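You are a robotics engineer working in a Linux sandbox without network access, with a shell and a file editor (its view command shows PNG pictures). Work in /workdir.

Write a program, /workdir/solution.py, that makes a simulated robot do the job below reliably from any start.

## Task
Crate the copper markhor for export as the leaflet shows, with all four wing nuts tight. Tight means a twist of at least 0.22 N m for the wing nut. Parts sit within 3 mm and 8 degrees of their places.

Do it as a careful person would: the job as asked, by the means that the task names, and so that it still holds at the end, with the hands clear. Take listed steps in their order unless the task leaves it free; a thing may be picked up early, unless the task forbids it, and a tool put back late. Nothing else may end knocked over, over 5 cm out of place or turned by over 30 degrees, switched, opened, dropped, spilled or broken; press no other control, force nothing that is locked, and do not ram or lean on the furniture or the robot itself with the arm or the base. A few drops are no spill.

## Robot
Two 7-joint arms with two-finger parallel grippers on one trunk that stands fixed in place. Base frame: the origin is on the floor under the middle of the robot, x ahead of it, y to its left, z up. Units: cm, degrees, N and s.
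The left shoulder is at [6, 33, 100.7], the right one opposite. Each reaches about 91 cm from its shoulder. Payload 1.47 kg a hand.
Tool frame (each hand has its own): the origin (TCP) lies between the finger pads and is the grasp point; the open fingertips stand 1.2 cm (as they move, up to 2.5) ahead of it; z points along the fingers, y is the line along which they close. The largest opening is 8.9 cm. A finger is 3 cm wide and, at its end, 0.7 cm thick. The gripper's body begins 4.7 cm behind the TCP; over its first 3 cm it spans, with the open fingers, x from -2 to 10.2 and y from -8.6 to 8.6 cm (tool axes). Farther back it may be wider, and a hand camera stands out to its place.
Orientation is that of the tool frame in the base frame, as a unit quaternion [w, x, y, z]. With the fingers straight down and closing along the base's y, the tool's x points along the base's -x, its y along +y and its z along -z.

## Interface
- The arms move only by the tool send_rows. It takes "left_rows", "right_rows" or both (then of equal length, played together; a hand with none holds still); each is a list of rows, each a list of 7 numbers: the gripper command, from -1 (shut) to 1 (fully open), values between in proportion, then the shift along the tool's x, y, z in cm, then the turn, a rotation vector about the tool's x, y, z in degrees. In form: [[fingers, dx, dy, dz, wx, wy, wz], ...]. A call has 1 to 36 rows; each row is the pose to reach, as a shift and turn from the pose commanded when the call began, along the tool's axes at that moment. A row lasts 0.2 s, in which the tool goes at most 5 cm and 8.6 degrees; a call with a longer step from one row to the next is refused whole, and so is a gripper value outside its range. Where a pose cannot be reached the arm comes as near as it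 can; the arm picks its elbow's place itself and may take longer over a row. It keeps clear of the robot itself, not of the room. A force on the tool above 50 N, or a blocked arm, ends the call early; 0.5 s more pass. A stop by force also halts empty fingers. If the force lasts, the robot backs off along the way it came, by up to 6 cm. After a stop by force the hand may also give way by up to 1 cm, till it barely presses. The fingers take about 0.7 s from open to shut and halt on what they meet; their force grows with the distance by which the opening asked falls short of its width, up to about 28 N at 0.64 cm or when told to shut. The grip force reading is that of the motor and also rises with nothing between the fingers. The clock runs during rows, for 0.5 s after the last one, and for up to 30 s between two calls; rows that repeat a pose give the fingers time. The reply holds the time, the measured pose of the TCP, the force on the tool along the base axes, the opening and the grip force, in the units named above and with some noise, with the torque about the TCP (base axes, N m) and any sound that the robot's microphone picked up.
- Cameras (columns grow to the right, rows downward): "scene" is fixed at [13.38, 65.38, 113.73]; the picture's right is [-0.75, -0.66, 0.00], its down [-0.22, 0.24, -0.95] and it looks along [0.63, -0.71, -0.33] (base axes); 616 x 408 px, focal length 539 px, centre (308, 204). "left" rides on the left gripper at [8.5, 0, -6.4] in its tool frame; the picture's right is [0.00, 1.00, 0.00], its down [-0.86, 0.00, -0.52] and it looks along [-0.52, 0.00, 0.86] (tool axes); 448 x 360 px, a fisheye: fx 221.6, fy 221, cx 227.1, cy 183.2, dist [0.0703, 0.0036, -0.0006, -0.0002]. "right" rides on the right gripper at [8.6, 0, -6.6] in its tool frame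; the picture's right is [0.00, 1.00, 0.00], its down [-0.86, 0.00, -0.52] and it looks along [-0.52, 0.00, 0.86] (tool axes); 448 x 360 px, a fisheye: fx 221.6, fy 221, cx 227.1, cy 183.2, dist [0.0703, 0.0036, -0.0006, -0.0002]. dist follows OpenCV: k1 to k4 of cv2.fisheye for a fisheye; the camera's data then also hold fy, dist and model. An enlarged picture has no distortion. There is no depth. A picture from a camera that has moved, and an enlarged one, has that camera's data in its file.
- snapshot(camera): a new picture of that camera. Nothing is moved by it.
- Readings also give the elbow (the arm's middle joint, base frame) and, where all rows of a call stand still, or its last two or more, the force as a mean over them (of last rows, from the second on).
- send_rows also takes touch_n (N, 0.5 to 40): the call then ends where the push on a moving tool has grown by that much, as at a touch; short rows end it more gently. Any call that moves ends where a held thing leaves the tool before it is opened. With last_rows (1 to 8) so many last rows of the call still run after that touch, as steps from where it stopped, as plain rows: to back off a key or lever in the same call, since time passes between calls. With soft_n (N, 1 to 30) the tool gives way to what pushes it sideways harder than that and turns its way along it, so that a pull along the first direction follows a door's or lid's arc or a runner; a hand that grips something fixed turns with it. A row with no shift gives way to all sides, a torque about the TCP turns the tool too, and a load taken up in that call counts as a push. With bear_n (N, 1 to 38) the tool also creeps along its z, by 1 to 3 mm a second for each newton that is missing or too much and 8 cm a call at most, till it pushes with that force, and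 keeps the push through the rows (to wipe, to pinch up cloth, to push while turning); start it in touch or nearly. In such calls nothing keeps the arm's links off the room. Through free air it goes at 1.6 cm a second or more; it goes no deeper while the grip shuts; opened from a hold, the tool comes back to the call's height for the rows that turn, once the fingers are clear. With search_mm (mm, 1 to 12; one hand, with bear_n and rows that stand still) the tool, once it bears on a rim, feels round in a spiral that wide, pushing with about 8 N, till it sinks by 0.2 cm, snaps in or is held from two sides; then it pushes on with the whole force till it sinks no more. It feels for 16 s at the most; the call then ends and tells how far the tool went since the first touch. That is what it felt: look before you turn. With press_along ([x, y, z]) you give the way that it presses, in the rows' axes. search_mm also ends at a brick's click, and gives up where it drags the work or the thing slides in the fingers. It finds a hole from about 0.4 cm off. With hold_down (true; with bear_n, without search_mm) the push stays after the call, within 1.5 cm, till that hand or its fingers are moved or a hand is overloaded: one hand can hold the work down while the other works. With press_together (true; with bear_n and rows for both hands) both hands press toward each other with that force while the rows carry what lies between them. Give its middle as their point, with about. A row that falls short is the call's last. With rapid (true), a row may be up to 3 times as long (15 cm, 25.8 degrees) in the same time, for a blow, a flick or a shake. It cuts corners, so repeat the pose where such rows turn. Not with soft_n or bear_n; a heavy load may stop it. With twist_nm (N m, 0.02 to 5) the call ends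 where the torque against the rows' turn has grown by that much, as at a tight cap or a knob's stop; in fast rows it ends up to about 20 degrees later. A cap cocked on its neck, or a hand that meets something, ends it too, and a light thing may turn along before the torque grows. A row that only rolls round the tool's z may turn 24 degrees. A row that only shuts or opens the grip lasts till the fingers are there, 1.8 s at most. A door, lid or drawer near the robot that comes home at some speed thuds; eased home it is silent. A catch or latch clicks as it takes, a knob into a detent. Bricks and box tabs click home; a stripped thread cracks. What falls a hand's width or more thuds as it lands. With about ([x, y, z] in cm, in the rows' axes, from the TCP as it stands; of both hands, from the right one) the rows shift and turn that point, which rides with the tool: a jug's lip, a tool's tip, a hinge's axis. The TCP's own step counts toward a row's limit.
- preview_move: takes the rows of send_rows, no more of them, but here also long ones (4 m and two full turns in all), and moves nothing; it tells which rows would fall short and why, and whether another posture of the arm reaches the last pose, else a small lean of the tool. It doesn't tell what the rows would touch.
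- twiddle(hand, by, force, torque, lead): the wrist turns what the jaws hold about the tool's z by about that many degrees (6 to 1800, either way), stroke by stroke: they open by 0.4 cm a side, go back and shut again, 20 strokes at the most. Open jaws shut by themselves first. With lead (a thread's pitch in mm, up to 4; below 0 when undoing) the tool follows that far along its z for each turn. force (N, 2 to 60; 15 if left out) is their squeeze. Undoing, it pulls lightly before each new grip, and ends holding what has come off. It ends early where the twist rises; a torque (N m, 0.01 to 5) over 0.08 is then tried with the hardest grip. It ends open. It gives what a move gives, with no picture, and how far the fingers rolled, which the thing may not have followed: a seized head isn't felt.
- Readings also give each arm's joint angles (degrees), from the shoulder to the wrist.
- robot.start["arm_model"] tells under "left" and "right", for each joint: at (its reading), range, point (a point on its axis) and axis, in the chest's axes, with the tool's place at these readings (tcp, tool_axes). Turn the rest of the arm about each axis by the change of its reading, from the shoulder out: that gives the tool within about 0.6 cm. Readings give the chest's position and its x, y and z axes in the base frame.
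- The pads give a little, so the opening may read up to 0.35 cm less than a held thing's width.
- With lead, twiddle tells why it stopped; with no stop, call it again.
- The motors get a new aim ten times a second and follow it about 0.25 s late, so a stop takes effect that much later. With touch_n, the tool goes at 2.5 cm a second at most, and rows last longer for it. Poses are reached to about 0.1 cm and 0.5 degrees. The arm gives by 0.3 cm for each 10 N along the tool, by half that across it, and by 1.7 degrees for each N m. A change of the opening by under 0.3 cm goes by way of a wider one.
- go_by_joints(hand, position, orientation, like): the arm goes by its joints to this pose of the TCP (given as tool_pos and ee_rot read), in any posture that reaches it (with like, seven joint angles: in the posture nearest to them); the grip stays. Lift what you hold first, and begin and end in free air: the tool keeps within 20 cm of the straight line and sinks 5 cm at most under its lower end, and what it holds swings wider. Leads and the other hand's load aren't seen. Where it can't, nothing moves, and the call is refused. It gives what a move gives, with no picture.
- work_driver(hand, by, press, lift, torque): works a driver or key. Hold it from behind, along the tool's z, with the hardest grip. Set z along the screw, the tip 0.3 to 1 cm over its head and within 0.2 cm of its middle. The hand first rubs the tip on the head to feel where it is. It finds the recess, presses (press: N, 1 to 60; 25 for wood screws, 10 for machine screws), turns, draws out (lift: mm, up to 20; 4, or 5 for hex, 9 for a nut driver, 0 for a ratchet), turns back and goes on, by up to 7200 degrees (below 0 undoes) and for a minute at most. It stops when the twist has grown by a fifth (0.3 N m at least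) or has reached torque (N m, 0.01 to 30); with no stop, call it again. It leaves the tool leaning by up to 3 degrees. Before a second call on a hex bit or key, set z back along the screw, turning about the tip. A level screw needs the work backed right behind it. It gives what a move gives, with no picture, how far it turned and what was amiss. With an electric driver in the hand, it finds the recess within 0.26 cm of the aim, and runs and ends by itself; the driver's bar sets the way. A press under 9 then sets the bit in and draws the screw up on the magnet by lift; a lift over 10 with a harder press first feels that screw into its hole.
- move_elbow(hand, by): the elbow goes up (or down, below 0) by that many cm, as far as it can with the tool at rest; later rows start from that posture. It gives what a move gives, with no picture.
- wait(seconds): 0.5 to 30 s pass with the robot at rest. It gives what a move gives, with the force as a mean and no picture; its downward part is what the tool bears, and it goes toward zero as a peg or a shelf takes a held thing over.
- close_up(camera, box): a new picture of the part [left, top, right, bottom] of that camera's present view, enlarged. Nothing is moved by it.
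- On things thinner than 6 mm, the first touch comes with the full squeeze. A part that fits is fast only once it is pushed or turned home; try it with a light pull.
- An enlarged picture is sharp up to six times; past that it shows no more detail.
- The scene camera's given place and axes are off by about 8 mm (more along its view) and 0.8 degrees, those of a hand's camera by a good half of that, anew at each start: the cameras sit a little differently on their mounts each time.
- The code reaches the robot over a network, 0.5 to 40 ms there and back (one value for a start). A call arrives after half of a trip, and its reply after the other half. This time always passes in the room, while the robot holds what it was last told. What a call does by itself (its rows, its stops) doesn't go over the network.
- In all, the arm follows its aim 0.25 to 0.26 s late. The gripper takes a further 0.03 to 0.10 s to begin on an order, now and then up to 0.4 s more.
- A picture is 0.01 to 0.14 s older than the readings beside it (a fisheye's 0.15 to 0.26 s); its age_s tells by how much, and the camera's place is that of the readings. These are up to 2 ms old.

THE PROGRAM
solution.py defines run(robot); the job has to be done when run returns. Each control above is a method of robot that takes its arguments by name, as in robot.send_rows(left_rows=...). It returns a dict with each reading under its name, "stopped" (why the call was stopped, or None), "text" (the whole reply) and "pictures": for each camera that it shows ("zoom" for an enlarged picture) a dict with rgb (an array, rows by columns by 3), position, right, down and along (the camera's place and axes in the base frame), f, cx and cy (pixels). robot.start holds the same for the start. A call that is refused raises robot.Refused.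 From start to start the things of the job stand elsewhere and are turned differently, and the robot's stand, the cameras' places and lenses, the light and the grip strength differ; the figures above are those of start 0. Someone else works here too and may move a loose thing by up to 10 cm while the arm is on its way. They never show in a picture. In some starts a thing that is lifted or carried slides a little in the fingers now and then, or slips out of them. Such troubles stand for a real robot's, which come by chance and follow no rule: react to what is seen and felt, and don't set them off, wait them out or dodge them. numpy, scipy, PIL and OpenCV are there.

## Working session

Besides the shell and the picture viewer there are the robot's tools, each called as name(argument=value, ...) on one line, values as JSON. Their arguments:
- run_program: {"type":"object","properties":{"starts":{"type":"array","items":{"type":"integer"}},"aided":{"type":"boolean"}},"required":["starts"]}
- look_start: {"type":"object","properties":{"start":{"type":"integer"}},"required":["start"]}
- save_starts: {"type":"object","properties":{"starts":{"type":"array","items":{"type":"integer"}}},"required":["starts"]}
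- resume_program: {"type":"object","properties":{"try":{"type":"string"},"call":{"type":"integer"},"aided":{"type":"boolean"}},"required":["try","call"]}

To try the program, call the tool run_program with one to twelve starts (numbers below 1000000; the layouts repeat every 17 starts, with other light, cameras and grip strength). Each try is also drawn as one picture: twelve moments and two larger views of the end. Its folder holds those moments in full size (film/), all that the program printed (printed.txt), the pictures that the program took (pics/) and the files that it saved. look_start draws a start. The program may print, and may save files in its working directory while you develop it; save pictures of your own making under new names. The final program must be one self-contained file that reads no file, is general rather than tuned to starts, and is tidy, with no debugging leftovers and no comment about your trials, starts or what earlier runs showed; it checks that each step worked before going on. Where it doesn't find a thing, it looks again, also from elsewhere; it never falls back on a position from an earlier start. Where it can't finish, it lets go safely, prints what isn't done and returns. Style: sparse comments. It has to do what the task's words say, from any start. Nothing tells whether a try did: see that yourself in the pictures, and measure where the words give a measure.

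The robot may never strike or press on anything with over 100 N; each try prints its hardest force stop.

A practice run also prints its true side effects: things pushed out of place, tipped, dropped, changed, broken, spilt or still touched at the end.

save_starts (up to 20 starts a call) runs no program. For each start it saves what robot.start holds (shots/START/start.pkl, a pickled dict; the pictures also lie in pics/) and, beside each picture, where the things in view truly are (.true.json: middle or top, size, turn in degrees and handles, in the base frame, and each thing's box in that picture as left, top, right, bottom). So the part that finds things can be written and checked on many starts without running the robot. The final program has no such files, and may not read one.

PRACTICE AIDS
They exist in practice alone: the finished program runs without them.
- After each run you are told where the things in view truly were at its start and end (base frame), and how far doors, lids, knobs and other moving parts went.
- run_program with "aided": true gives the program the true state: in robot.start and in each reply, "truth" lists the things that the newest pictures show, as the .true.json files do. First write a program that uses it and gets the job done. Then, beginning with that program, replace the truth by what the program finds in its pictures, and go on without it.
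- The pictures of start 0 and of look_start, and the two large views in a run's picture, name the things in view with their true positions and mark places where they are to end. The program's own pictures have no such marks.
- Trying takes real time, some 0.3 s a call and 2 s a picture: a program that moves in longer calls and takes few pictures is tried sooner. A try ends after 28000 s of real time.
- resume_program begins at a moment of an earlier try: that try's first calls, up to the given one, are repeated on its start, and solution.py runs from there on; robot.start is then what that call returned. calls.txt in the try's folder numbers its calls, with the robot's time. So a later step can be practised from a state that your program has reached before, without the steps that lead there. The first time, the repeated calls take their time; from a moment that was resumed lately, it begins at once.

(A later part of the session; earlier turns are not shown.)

```bash
cd /workdir; ls; ls src; wc -l src/*; cat build.sh; cat src/a_geom.py src/b_parts.py
```

```text
__pycache__
build.sh
dev0.py
dv.py
lint.py
m_base.py
m_cal.py
m_carve.py
m_limbs.py
m_mark.py
m_parts.py
mont.py
pics
rep.sh
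runs
shots
solution.py
src
src_026
start0
t_find.py
t_heap.py
t_lid.py
t_lie.py
t_nut.py
t_reach.py
t_z.py
tmp
tx.py
vis0.py
a_geom.py
b_parts.py
c_vision.py
d_find.py
e_arm.py
f_bench.py
g_hands.py
h_job.py
x_drop.py
x_survey.py
z_dev.py
  202 src/a_geom.py
  101 src/b_parts.py
  161 src/c_vision.py
   82 src/d_find.py
  235 src/e_arm.py
  274 src/f_bench.py
  149 src/g_hands.py
  270 src/h_job.py
   29 src/x_drop.py
   16 src/x_survey.py
   67 src/z_dev.py
 1586 total
#!/bin/bash
# dev build: ./build.sh 'python body of run'
cd /workdir
cat src/[a-h]_*.py src/z_dev.py > solution.py
echo "def run(robot):" >> solution.py
echo "$1" | sed 's/^/    /' >> solution.py
python3 lint.py
"""Crates the markhor: foam bed, markhor, posts, two tiers of slats, lid, wing nuts.

Lengths are in cm, angles in degrees; poses are 4x4 matrices in the base frame.
"""
import copy
import itertools

import cv2
import numpy as np
from scipy.ndimage import maximum_filter1d
from scipy.spatial import cKDTree
from scipy.spatial.transform import Rotation


class Trouble(Exception):
    """A step did not work."""


# ---------------------------------------------------------------- geometry

def pose(at=(0, 0, 0), turn=(0, 0, 0)):
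    T = np.eye(4)
    T[:3, :3] = Rotation.from_rotvec(np.radians(turn)).as_matrix()
    T[:3, 3] = at
    return T


def flat(x=0, y=0, z=0, yaw=0):
    return pose((x, y, z), (0, 0, yaw))


def pointing(azimuth, tilt=0, lean=0):
    """Fingers down, camera toward the azimuth; tilted toward the camera and leant along the jaws."""
    return flat(yaw=azimuth) @ pose(turn=(0, -tilt, 0)) @ pose(turn=(180 + lean, 0, 0))


def inverse(T):
    return np.linalg.inv(T)


def apply(T, points):
    return np.asarray(points, float) @ T[:3, :3].T + T[:3, 3]


def moved(T, by):
    return pose(by) @ T


def lifted(T, dz):
    return moved(T, (0, 0, dz))


def turn_of(T):
    return np.degrees(Rotation.from_matrix(T[:3, :3]).as_rotvec())


def yaw_of(T):
    return np.degrees(np.arctan2(T[1, 0], T[0, 0]))


def tilt_of(T):
    return np.degrees(np.arccos(np.clip(T[2, 2], -1, 1)))


def wrap(angle, period=360):
    return (angle + period / 2) % period - period / 2


def sine(angle):
    return np.sin(np.radians(angle))


def norm(v):
    return np.linalg.norm(v, axis=-1)


def unit(v):
    return v / np.maximum(norm(v), 1e-12)[..., None]


def apart(A, B):
    return norm(A[:3, 3] - B[:3, 3])


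def as_boxes(rows):
    return np.sort(np.array(rows, float).reshape(-1, 3, 2), axis=2)


def corners_of(boxes):
    return np.array([corner for box in boxes for corner in itertools.product(*box)])


def depth_in(points, boxes):
    """How deep each point lies in the boxes; negative outside."""
    if not len(boxes):
        return np.full(len(points), -99.0)
    out = np.maximum(boxes[None, :, :, 0] - points[:, None], points[:, None] - boxes[None, :, :, 1])
    return -(norm(np.maximum(out, 0)) + np.minimum(out.max(2), 0)).min(1)


def hidden(points, eye, boxes):
    if not len(boxes):
        return np.zeros(len(points), bool)
    way = eye - points
    way = np.where(abs(way) < 1e-9, 1e-9, way)[:, None]
    a = (boxes[None, :, :, 0] - points[:, None]) / way
    b = (boxes[None, :, :, 1] - points[:, None]) / way
    enter, leave = np.minimum(a, b).max(2), np.maximum(a, b).min(2)
    return ((leave > enter) & (leave > 0) & (enter < 1)).any(1)


def along(a, b, step):
    a, b = np.array(a, float), np.array(b, float)
    n = max(1, int(norm(b[:3] - a[:3]) / step))
    return a + (b - a) * ((np.arange(n) + 0.5) / n)[:, None]


def points_in(box):
    spans = [along([low], [high], 0.8)[:, 0] for low, high in box]
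    return np.array(list(itertools.product(*spans)))


class Shape:
    """A part as boxes, level rings (x, y, z, radius), lines and round limbs (two such rings)."""

    def __init__(self, boxes=(), rings=(), lines=(), limbs=(), cover=(), step=0.3, period=180, height=0, colour=None):
        """It looks the same when turned by the period and, if it has a height, when upside down."""
        self.colour = colour
        flips = [np.eye(4)] + [pose((0, 0, height), (180, 0, 0))] * bool(height)
        self.turns = [flip @ flat(yaw=yaw) for flip in flips for yaw in range(0, 360, period)]
        self.boxes = as_boxes(list(boxes) + list(cover))
        rows = [row for box in as_boxes(boxes) for row in self.box_edges(box, step)]
        for x, y, z, r in rings:
            for a in np.linspace(0, 2 * np.pi, 16, endpoint=False):
                rows.append([x + r * np.cos(a), y + r * np.sin(a), z, -np.sin(a), np.cos(a), 0, 0, 0, 0.02])
        for a, b in lines:
            rows += [[*p, *unit(np.subtract(b, a)), 0, 0, 0.02] for p in along(a, b, step)]
        self.edges = np.array(rows).reshape(-1, 9)
        self.balls = np.array([[*p, *unit(np.subtract(b, a)[:3]), k] for k, (a, b) in enumerate(limbs)
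                               for p in along(a, b, step)]).reshape(-1, 8)
        self.inner = np.concatenate([self.balls[:, :3], *map(points_in, self.boxes)])
        self.finish()

    def finish(self):
        self.hull = np.r_[np.c_[self.edges[::2, :3], np.zeros(len(self.edges[::2]))], self.balls[:, :4]]
        body = np.r_[self.edges[:, :3], self.balls[:, :3], corners_of(self.boxes).reshape(-1, 3)]
        self.bounds = np.array([body.min(0), body.max(0)])
        self.corners = corners_of([self.bounds.T])
        self.middle = self.bounds.mean(0)

    def joined(self, other, T, seen=True):
        """With another shape added, at a pose that is square to the axes; unless seen it only hides."""
        whole = copy.copy(self)
        corners = apply(T, other.boxes.transpose(0, 2, 1)).transpose(0, 2, 1)
        whole.boxes = np.r_[self.boxes, np.sort(corners, axis=2)]
        if seen:
            edges = other.edges.reshape(-1, 3, 3) @ T[:3, :3].T
            edges[:, 0] += T[:3, 3]
            whole.edges = np.r_[self.edges, edges.reshape(-1, 9)]
        whole.finish()
        return whole

    def resting(self, turn, floor=0):
        """The pose in which it lies turned so, over the origin and with its lowest point on the floor."""
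        T = pose(turn=turn)
        T[:3, 3] = -apply(T, self.middle)
        return lifted(T, floor - apply(T, self.corners)[:, 2].min())

    def gap(self, points, axes=3):
        """How far the points are from the shape; with two axes, as seen from above."""
        to_balls = norm(points[:, None, :axes] - self.balls[:, :axes]) - self.balls[:, 3]
        return np.minimum(-depth_in(points[:, :axes], self.boxes[:, :axes]), to_balls.min(1, initial=99))

    def misfit(self, T, goal):
        """How far the pose is from the goal: sideways, in height at the worst corner, and in angle."""
        off = min((inverse(goal) @ T @ turn for turn in self.turns), key=lambda D: norm(turn_of(D)))
        shifts = apply(goal @ off, self.corners) - apply(goal, self.corners)
        return np.array([norm(shifts.mean(0)[:2]), abs(shifts[:, 2]).max(), norm(turn_of(off))])

    def box_edges(self, box, step):
        axes = np.eye(3)
        for i, j, k in (0, 1, 2), (1, 2, 0), (2, 0, 1):
            for sj, sk in itertools.product((0, 1), repeat=2):
                base = axes[j] * box[j, sj] + axes[k] * box[k, sk]
                points = along(base + axes[i] * box[i, 0], base + axes[i] * box[i, 1], step)
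                u, v = 0.02 * axes[j] * (2 * sj - 1), 0.02 * axes[k] * (2 * sk - 1)
                sharp = np.all([depth_in(points + d, self.boxes) < 0 for d in (u - v, v - u, u + v)], 0)
                yield from ([*p, *axes[i], *(u + v)] for p in points[sharp])

    def outline(self, eye):
        """Points and directions of the edges seen from the eye."""
        edges = self.edges[~hidden(self.edges[:, :3] + self.edges[:, 6:], eye, self.boxes), :6]
        if len(self.balls):
            centre, radius, axis, limb = np.split(self.balls, [3, 4, 7], axis=1)
            side = radius * unit(np.cross(eye - centre, axis))
            rim, axis, limb = np.r_[centre + side, centre - side], np.r_[axis, -axis], np.r_[limb, limb]
            off = norm(np.cross(centre[None] - rim[:, None], unit(eye - rim)[:, None]))
            covered = ((off < radius.T - 0.02) & (limb != limb[:len(centre)].T)).any(1)
            edges = np.r_[edges, np.c_[rim, axis][~covered & ~hidden(rim, eye, self.boxes)]]
        return edges[:, :3], edges[:, 3:]


# ---------------------------------------------------------------- the kit

ROD_X, ROD_Y, ROD_TOP = 6.35, 9.34, 11.73
FLOOR, RIM, TIER = 2.2, 2.8, 3.7
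LID_SEAT, LID_THICK = FLOOR + 2 * TIER, 0.9
LID_TOP = LID_SEAT + LID_THICK
SIGNS = (-1, 1)
CORNERS = [(i * ROD_X, j * ROD_Y) for i in SIGNS for j in SIGNS]


def copper(rgb):
    red = (rgb[..., 0] - rgb[..., 1]) / (rgb[..., 0] + rgb[..., 1] + 20)
    return np.clip(np.maximum((red - 0.02) / 0.18, (rgb[..., 0] + rgb[..., 2] - 370) / 40), 0, 1)


def wood(rgb):
    return np.clip((rgb[..., 1] - rgb[..., 2]) / (rgb[..., 1] + rgb[..., 2] + 20) / 0.1, 0, 1)


def grey(rgb):
    return np.clip(2 - np.ptp(rgb, axis=-1) / (rgb.sum(-1) + 60) / 0.06, 0, 1)


def slat_shape(half):
    tabs = [[i * half, i * (half - 1.54), -0.29, 0.29, 0, TIER] for i in SIGNS]
    return Shape([[-half, half, -0.29, 0.29, 0.52, TIER - 0.52], *tabs], height=TIER, colour=wood)


def pallet_shape():
    a, b, wall = 8.19, 11.17, 0.47
    rim = [box for i in SIGNS for box in ([i * a, i * (a - wall), -b, b, FLOOR, RIM],
                                          [-a, a, i * b, i * (b - wall), FLOOR, RIM])]
    return Shape(rim, rings=[(x, y, ROD_TOP, 0.19) for x, y in CORNERS],
                 limbs=[((x, y, 3, 0.29), (x, y, ROD_TOP - 0.3, 0.29)) for x, y in CORNERS],
                 cover=[[-a, a, -b, b, 0, FLOOR]], step=0.5, colour=wood)


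def markhor_shape():
    chains = [
        [(-2.41, 2.38, 0, 1.26), (-0.45, 2.65, -0.12, 1.13), (0.92, 2.45, -0.11, 1.32)],
        [(1.56, 1.32, 0.09, 0.75), (2.04, 0.33, 0, 0.64), (2.32, -0.59, -0.06, 0.65)],
        [(2.29, -0.78, -0.08, 0.78), (2.97, -0.72, -0.22, 0.59), (3.88, -0.47, -0.2, 0.31)],
        [(2.41, 3.21, -0.19, 0.39), (2.8, 2.16, -0.25, 0.45), (3.0, 1.17, -0.23, 0.54), (3.09, 0.19, -0.2, 0.52)],
        [(2.0, 2.7, -0.1, 0.6), (2.3, 1.5, -0.1, 0.7), (2.6, 0.3, -0.1, 0.6)],
        [(-2.59, 3.0, -0.04, 0.69), (-2.93, 2.11, -0.04, 0.73)],
        [(-3.39, 1.79, 0.09, 0.31), (-4.14, 1.1, 0.11, 0.1)],
        [(1.25, 3.61, 0.58, 0.46), (1.04, 5.43, 0.57, 0.23), (0.78, 6.72, 0.56, 0.19), (0.99, 7.44, 0.52, 0.21)],
        [(1.6, 3.61, -0.89, 0.43), (2.17, 5.44, -1.08, 0.23), (2.16, 6.85, -1.12, 0.19), (2.34, 7.45, -1.05, 0.2)],
        [(-2.03, 3.47, 0.69, 0.67), (-1.92, 4.17, 0.72, 0.47), (-2.67, 5.36, 0.75, 0.22), (-2.16, 7.45, 0.68, 0.19)],
        [(-2.42, 3.31, -0.72, 0.57), (-2.49, 4.21, -0.74, 0.43), (-3.49, 5.25, -0.74, 0.23), (-3.0, 7.39, -0.85, 0.2)],
        [(2.16, -1.67, 0.16, 0.24), (1.71, -4.13, 1.15, 0.24), (1.0, -7.03, 2.72, 0.05)],
        [(2.2, -1.61, -0.34, 0.25), (1.57, -4.05, -1.18, 0.22), (0.8, -7.15, -2.51, 0.07)]]
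    return Shape(limbs=[pair for chain in chains for pair in zip(chain, chain[1:])],
                 step=0.25, period=360, colour=copper)


def nut_shape():
    wing = (0.95, 0.08), (1.68, 1.1), (1.58, 1.76), (1.15, 1.76), (0.7, 0.93)
    lines = [((i * xa, j * 0.13, za), (i * xb, j * 0.13, zb)) for i in SIGNS for j in SIGNS
             for (xa, za), (xb, zb) in zip(wing, wing[1:])]
    plates = [[i * a, i * b, -0.11, 0.11, low, high] for i in SIGNS
              for a, b, low, high in ((0.6, 1.1, 0.35, 0.85), (0.9, 1.4, 0.75, 1.25), (1.15, 1.58, 1.0, 1.7))]
    return Shape(rings=[(0, 0, 0.86, 0.62), (0, 0, 0.86, 0.4)], lines=lines, step=0.1,
                 cover=[[-0.45, 0.45, -0.45, 0.45, 0, 0.8], *plates], colour=grey)


SHAPES = {
    "pallet": pallet_shape(),
    "foam": Shape([[-5.37, 5.37, -2.78, 2.78, 0, 1.95],
                   *[[i * 5.37, i * 4.73, -2.78, 2.78, 0, 3.26] for i in SIGNS]], colour=grey),
    "markhor": markhor_shape(),
    "post": Shape([[-0.68, 0.68, -0.68, 0.68, 0, 7.4],
                   *[[i * 0.38, i * 1.28, j * 0.38, j * 1.28, 0, 7.4] for i in SIGNS for j in SIGNS]],
                  rings=[(0, 0, 7.4, 0.36), (0, 0, -0.03, 0.36)], step=0.25, period=90, height=7.4, colour=wood),
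    "long slat": slat_shape(8.6),
    "short slat": slat_shape(5.6),
    "lid": Shape([[-10.66, 10.66, -7.67, 7.67, 0, LID_THICK], [-5.3, 5.3, -1.36, 1.36, 0, 2.4]],
                 rings=[(y, x, LID_THICK, 0.37) for x, y in CORNERS], step=0.5, colour=wood),
    "wing nut": nut_shape(),
}
ROD = Shape(rings=[(0, 0, ROD_TOP, 0.19), (0, 0, LID_TOP, 0.37)], step=0.1,
            limbs=[((0, 0, LID_TOP, 0.29), (0, 0, ROD_TOP - 0.3, 0.29))])


class Thing:
    def __init__(self, kind, T, strayed=False):
        self.kind, self.pose, self.strayed = kind, T, strayed
        self.shape = SHAPES[kind]

    @property
    def middle(self):
        return apply(self.pose, self.shape.middle)

    @property
    def upright(self):
        return min(tilt_of(self.pose @ turn) for turn in self.shape.turns) < 15

    def gap(self, points, axes=3):
        return self.shape.gap(apply(inverse(self.pose), points), axes)
```

```bash
cd /workdir; cat src/c_vision.py src/d_find.py
```

```text
# ---------------------------------------------------------------- pictures

class View:
    """One picture. The camera's mounting error is kept apart, as it is learnt later."""

    def __init__(self, picture, camera, screens):
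        self.camera, self.screens = camera, screens
        self.image = cv2.GaussianBlur(picture["rgb"].astype(np.float32), (0, 0), 0.8)
        self.given = camera_pose(picture)
        self.focal = np.array([picture["f"], picture.get("fy", picture["f"])])
        self.centre = np.array([picture["cx"], picture["cy"]]) - 0.5
        self.dist = picture.get("dist")

    @property
    def pose(self):
        return self.given @ self.camera.error

    @property
    def eye(self):
        return self.pose[:3, 3]

    def pixels(self, points, place=None):
        C = apply(inverse(self.pose if place is None else place), points)
        if self.dist is None:
            return C[..., :2] / np.maximum(C[..., 2:], 1e-3) * self.focal + self.centre
        angle = np.arctan2(norm(C[..., :2]), C[..., 2])
        bent = angle * np.polyval([*self.dist[::-1], 1], angle ** 2)
        return unit(C[..., :2]) * bent[..., None] * self.focal + self.centre

    def shows(self, points, screens=(), border=4):
        uv = self.pixels(points)
        seen = ((uv > border) & (uv < np.array(self.image.shape[1::-1]) - 1 - border)).all(1)
        for boxes, T in [*self.screens, *screens]:
            back = inverse(T)
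            seen[seen] = ~hidden(apply(back, points[seen]), apply(back, self.eye), boxes)
        return seen

    def sample(self, uv):
        uv = uv.astype(np.float32)
        rgb = cv2.remap(self.image, uv[..., 0], uv[..., 1], cv2.INTER_LINEAR, borderMode=cv2.BORDER_REPLICATE)
        return rgb * self.camera.gain

    def purity(self, shape, T, screens):
        """How much of the shape's inside has its colour."""
        points = apply(T, shape.inner)
        points = points[self.shows(points, screens)]
        return shape.colour(self.sample(self.pixels(points)[None])).mean() if len(points) else 0.5

    def match(self, shape, T, reach, screens):
        """Pairs the visible outline with the nearest clear colour steps across it."""
        local, ways = shape.outline(apply(inverse(T), self.eye))
        points = apply(T, local)
        uv = self.pixels(points)
        ways = (self.pixels(apply(T, local + 0.01 * ways)) - uv) / 0.01
        scale = self.focal[0] / norm(points - self.eye)
        keep = self.shows(points, screens) & (norm(ways) > 0.3 * scale)
        if keep.sum() < 3:
            return None
        local, uv, ways, scale = local[keep], uv[keep], unit(ways[keep]), scale[keep]
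        normal = ways[:, ::-1] * [-1, 1]
        span = max(reach * np.median(scale), 2)
        steps = np.arange(-int(span) - 3, int(span) + 4)
        across = uv[:, None] + steps[:, None] * normal[:, None]
        profile = sum(self.sample(across + k * ways[:, None]) for k in (-2, 0, 2)) / 3
        if shape.colour is copper:
            profile = 100 * copper(profile)
            slope = np.maximum(profile[:, 2:] - profile[:, :-2], 0) / 2
        else:
            slope = norm(profile[:, 2:] - profile[:, :-2]) / 2
        a, b, c = slope[:, :-2], slope[:, 1:-1], slope[:, 2:]
        offset = steps[2:-2] + 0.5 * (a - c) / np.minimum(a - 2 * b + c, -1e-6)
        peak = np.where((b >= a) & (b > c) & (abs(offset) < span), b, 0)
        expected = 0
        if reach > 0.2:
            expected, span = best_shift(b / (b + 12), uv, normal, span)[:, None], max(span / 4, 2)
        peak *= abs(offset - expected) < span
        best = np.arange(len(uv)), np.argmax(np.sqrt(peak) * np.exp(-((offset - expected) / span) ** 2), 1)
        weight = np.where(peak[best] > 2, np.minimum(peak[best] / 10, 1), 0)
        return local, uv + normal * np.where(weight > 0, offset[best], 0)[:, None], normal, scale, weight


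def best_shift(strength, uv, normal, span):
    """The slide, turn and growth in the picture that lays most of the outline on edges, as offsets across it."""
    arm = uv - uv.mean(0)
    arm /= norm(arm).max()
    modes = np.c_[normal, (arm[:, ::-1] * [-1, 1] * normal).sum(1), (arm * normal).sum(1)]
    slides, turns = np.linspace(-span, span, 2 * min(int(span), 9) + 1), np.linspace(-0.6, 0.6, 7) * span
    motions = np.stack(np.meshgrid(slides, slides, turns, turns), -1).reshape(-1, 4).astype(np.float32)
    strength = cv2.blur(strength, (int(span / 8) | 1, 1))
    middle = strength.shape[1] // 2
    some = np.arange(0, len(uv), len(uv) // 150 + 1)
    index = np.clip((motions @ modes[some].T.astype(np.float32) + (middle + 0.5)).astype(np.int32), 0, 2 * middle)
    votes = strength[some, index].mean(1) * (1 - 0.05 * (norm(motions) / span) ** 2)
    return modes @ motions[votes.argmax()]


def camera_pose(picture):
    U, _, V = np.linalg.svd(np.array([picture[k] for k in ("right", "down", "along")], float).T)
    T = pose(picture["position"])
    T[:3, :3] = U @ V
    return T


def fit(shape, T, views, slack, reach=0.5, screens=(), mount=(0,) * 6):
    """Lays the shape's edges on the pictures, from T on, within the slack (its own axes).

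    Gives the pose and, for each picture that shows enough, the share of the outline that was found.
    With mount, the slack of the camera's place, the camera's error is put right as well.
    """
    slack = np.r_[slack, mount].astype(float)
    free = np.flatnonzero(slack > 0.01)
    x = np.zeros(12)
    camera = views[0].camera
    error = camera.error
    for span in [reach, *(r for r in (0.6, 0.3) if r < reach), 0.16, 0.12, 0.1]:
        pairs = [(v, v.match(shape, T @ pose(x[:3], x[3:6]), span, screens)) for v in views]
        pairs = [(v, m) for v, m in pairs if m]
        weight = np.concatenate([m[4] for _, m in pairs] + [[]])
        if np.count_nonzero(weight) < 10:
            camera.error = error
            return T, np.zeros(1)

        def misses(x):
            camera.error = error @ pose(x[6:9], x[9:])
            now = T @ pose(x[:3], x[3:6])
            return np.concatenate([((v.pixels(apply(now, local)) - uv) * normal).sum(1) / scale
                                   for v, (local, uv, normal, scale, _) in pairs])

        start = misses(x)
        J = np.stack([(misses(x + 1e-3 * np.eye(12)[i]) - start) / 1e-3 for i in free], 1)
        step = np.zeros(len(free))
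        for k in range(12):
            miss = start + J @ step
            spread = max(2.2 * np.median(abs(miss[weight > 0])), 0.025, 2 * span * 0.6 ** k)
            w = weight / (1 + (miss / spread) ** 2) ** 2 / 0.1 ** 2
            step = -np.linalg.solve(J.T @ (J * w[:, None]) + np.diag(slack[free] ** -2),
                                    J.T @ (w * start) + x[free] / slack[free] ** 2)
        x[free] += step
        miss = misses(x)
    close = np.maximum(0.07, 0.7 / np.concatenate([m[3] for _, m in pairs]))
    counts = [len(m[0]) for _, m in pairs]
    hits = np.split((abs(miss) < close) & (weight > 0), np.cumsum(counts)[:-1])
    return T @ pose(x[:3], x[3:6]), np.array([h.mean() for h in hits if len(h) > max(counts) / 5])


def refit(shape, T, views, slack, enough, screens=(), others=()):
    """Fits from T, and while too little is found from other poses; gives the best, and its least share."""
    dice = np.random.default_rng(0)
    jolts = (dice.normal(0, slack) * min(k / 2, 2) for k in range(10))
    best, shares = fit(shape, T, views, slack, 0.6, screens)
    for start in [*others, *(T @ pose(jolt[:3], jolt[3:]) for jolt in jolts)]:
        if shares.min() > enough:
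            break
        start, _ = fit(shape, start, views, 2 * np.array(slack), 1.3, screens)
        found, found_shares = fit(shape, start, views, slack, 0.4, screens)
        if found_shares.prod() ** (1 / len(found_shares)) > shares.prod() ** (1 / len(shares)) + 0.03:
            best, shares = found, found_shares
    note("   shares", shares)  #D
    return best, shares.min()


class Chart:
    """Several views laid flat on level planes, where edges at that height coincide."""

    def __init__(self, views, middle, half, cell=0.15):
        self.views, self.cell, self.layers = views, cell, {}
        axes = [np.arange(m - h, m + h, cell) for m, h in zip(middle, half)]
        self.grid = np.stack(np.meshgrid(*axes, indexing="ij"), -1)

    def layer(self, z):
        """Edge strength in twelve directions, and each view's colours and coverage."""
        if z not in self.layers:
            size = self.grid.shape[1::-1]
            coarse = np.insert(cv2.resize(self.grid, None, fx=0.25, fy=0.25), 2, z, axis=2)
            edges, colours, seen = 0, [], []
            for view in self.views:
                shown = view.shows(coarse.reshape(-1, 3)).reshape(coarse.shape[:2])
                seen.append(cv2.resize(shown.astype(np.float32), size))
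                colours.append(view.sample(cv2.resize(view.pixels(coarse), size)))
                gx, gy = (cv2.Sobel(np.log(colours[-1] + 25), -1, k, 1 - k) / 8 / self.cell for k in (0, 1))
                xx, xy, yy = (gx * gx).sum(2), (gx * gy).sum(2), (gy * gy).sum(2)
                a = np.radians(np.arange(0, 180, 15, dtype=np.float32))[:, None, None]
                power = np.sin(a) ** 2 * xx - np.sin(2 * a) * xy + np.cos(a) ** 2 * yy
                edges = edges + seen[-1] * np.maximum(2 * power - xx - yy, 0) / (xx + yy + 0.6)
            self.layers[z] = edges / np.maximum(sum(seen), 1.3), colours, seen
        return self.layers[z]

    def colour(self, z, test):
        _, colours, seen = self.layer(z)
        return sum(test(c) * s for c, s in zip(colours, seen)) / np.maximum(sum(seen), 1)

    def gather(self, image, points):
        half = int(abs(points).max() / self.cell) + 1
        kernel = np.zeros((2 * half + 1,) * 2, np.float32)
        np.add.at(kernel, tuple(np.round(points / self.cell).astype(int).T + half), 1)
        return cv2.filter2D(image, -1, kernel, borderType=cv2.BORDER_CONSTANT)

    def scores(self, kind, rest, yaws):
        """For each yaw, a map of how well the kind's upper edges and colour fit there."""
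        shape = SHAPES[kind]
        eye = apply(inverse(rest), rest[:3, 3] + [0, 0, 99])
        if shape.colour is copper:
            body, rim = shape.balls[abs(shape.balls[:, 2]) < 1.2, :3], 1.25 * shape.outline(eye)[0]
            red = self.colour(rest[2, 3], copper)
            for yaw in yaws:
                yield sum(weight * self.gather(red, apply(flat(yaw=yaw) @ rest, points)[:, :2]) / len(points)
                          for weight, points in ((1, body), (-0.3, rim)))
            return
        edges = shape.edges[~hidden(shape.edges[:, :3] + shape.edges[:, 6:], eye, shape.boxes)]
        points, ways, out = apply(rest, edges[:, :3]), edges[:, 3:6] @ rest[:3, :3].T, edges[:, 6:] @ rest[:3, :3].T
        top = (out[:, 2] > -0.001) & (abs(ways[:, 2]) < 0.5) & (points[:, 2] < rest[2, 3] + 9)
        points, ways, out = points[top], ways[top], out[top]
        levels = np.round(points[:, 2] * 4) / 4
        main = levels == max(set(levels), key=list(levels).count)
        colour = self.colour(levels[main][0], shape.colour)
        for yaw in yaws:
            turned, inner = (apply(flat(yaw=yaw), p)[:, :2] for p in (points, (points - 12 * out)[main]))
            bins = np.round((np.degrees(np.arctan2(ways[:, 1], ways[:, 0])) + yaw) / 15).astype(int) % 12
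            score = sum(self.gather(self.layer(z)[0][b], turned[(levels == z) & (bins == b)])
                        for z, b in set(zip(levels, bins)))
            yield score / len(points) * self.gather(colour, inner) / len(inner)

    def candidates(self, kind, rest, count):
        """The likeliest poses of the kind: the rest pose, turned about the upright and shifted."""
        shape = SHAPES[kind]
        extent = abs(apply(rest, shape.corners)[:, :2]).max(0)
        period = next(yaw for yaw in (90, 180, 360) for turn in shape.turns
                      if np.allclose(flat(yaw=yaw) @ rest, rest @ turn, atol=0.05))
        yaws = np.linspace(0, period, int(period / min(170 * self.cell / norm(extent), 15)), endpoint=False)
        best, turn = np.zeros(self.grid.shape[:2], np.float32), np.zeros(self.grid.shape[:2])
        for yaw, score in zip(yaws, self.scores(kind, rest, yaws)):
            turn[score > best] = yaw
            best = np.maximum(best, score)
        found = []
        for _ in range(count):
            cell = np.unravel_index(best.argmax(), best.shape)
            T = flat(*self.grid[cell], 0, turn[cell])
            found.append((float(best[cell]), T @ rest))
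            near = abs((self.grid - self.grid[cell]) @ T[:2, :2]) < np.maximum(extent, 0.9)
            best[near.all(2)] = 0
        return found
```

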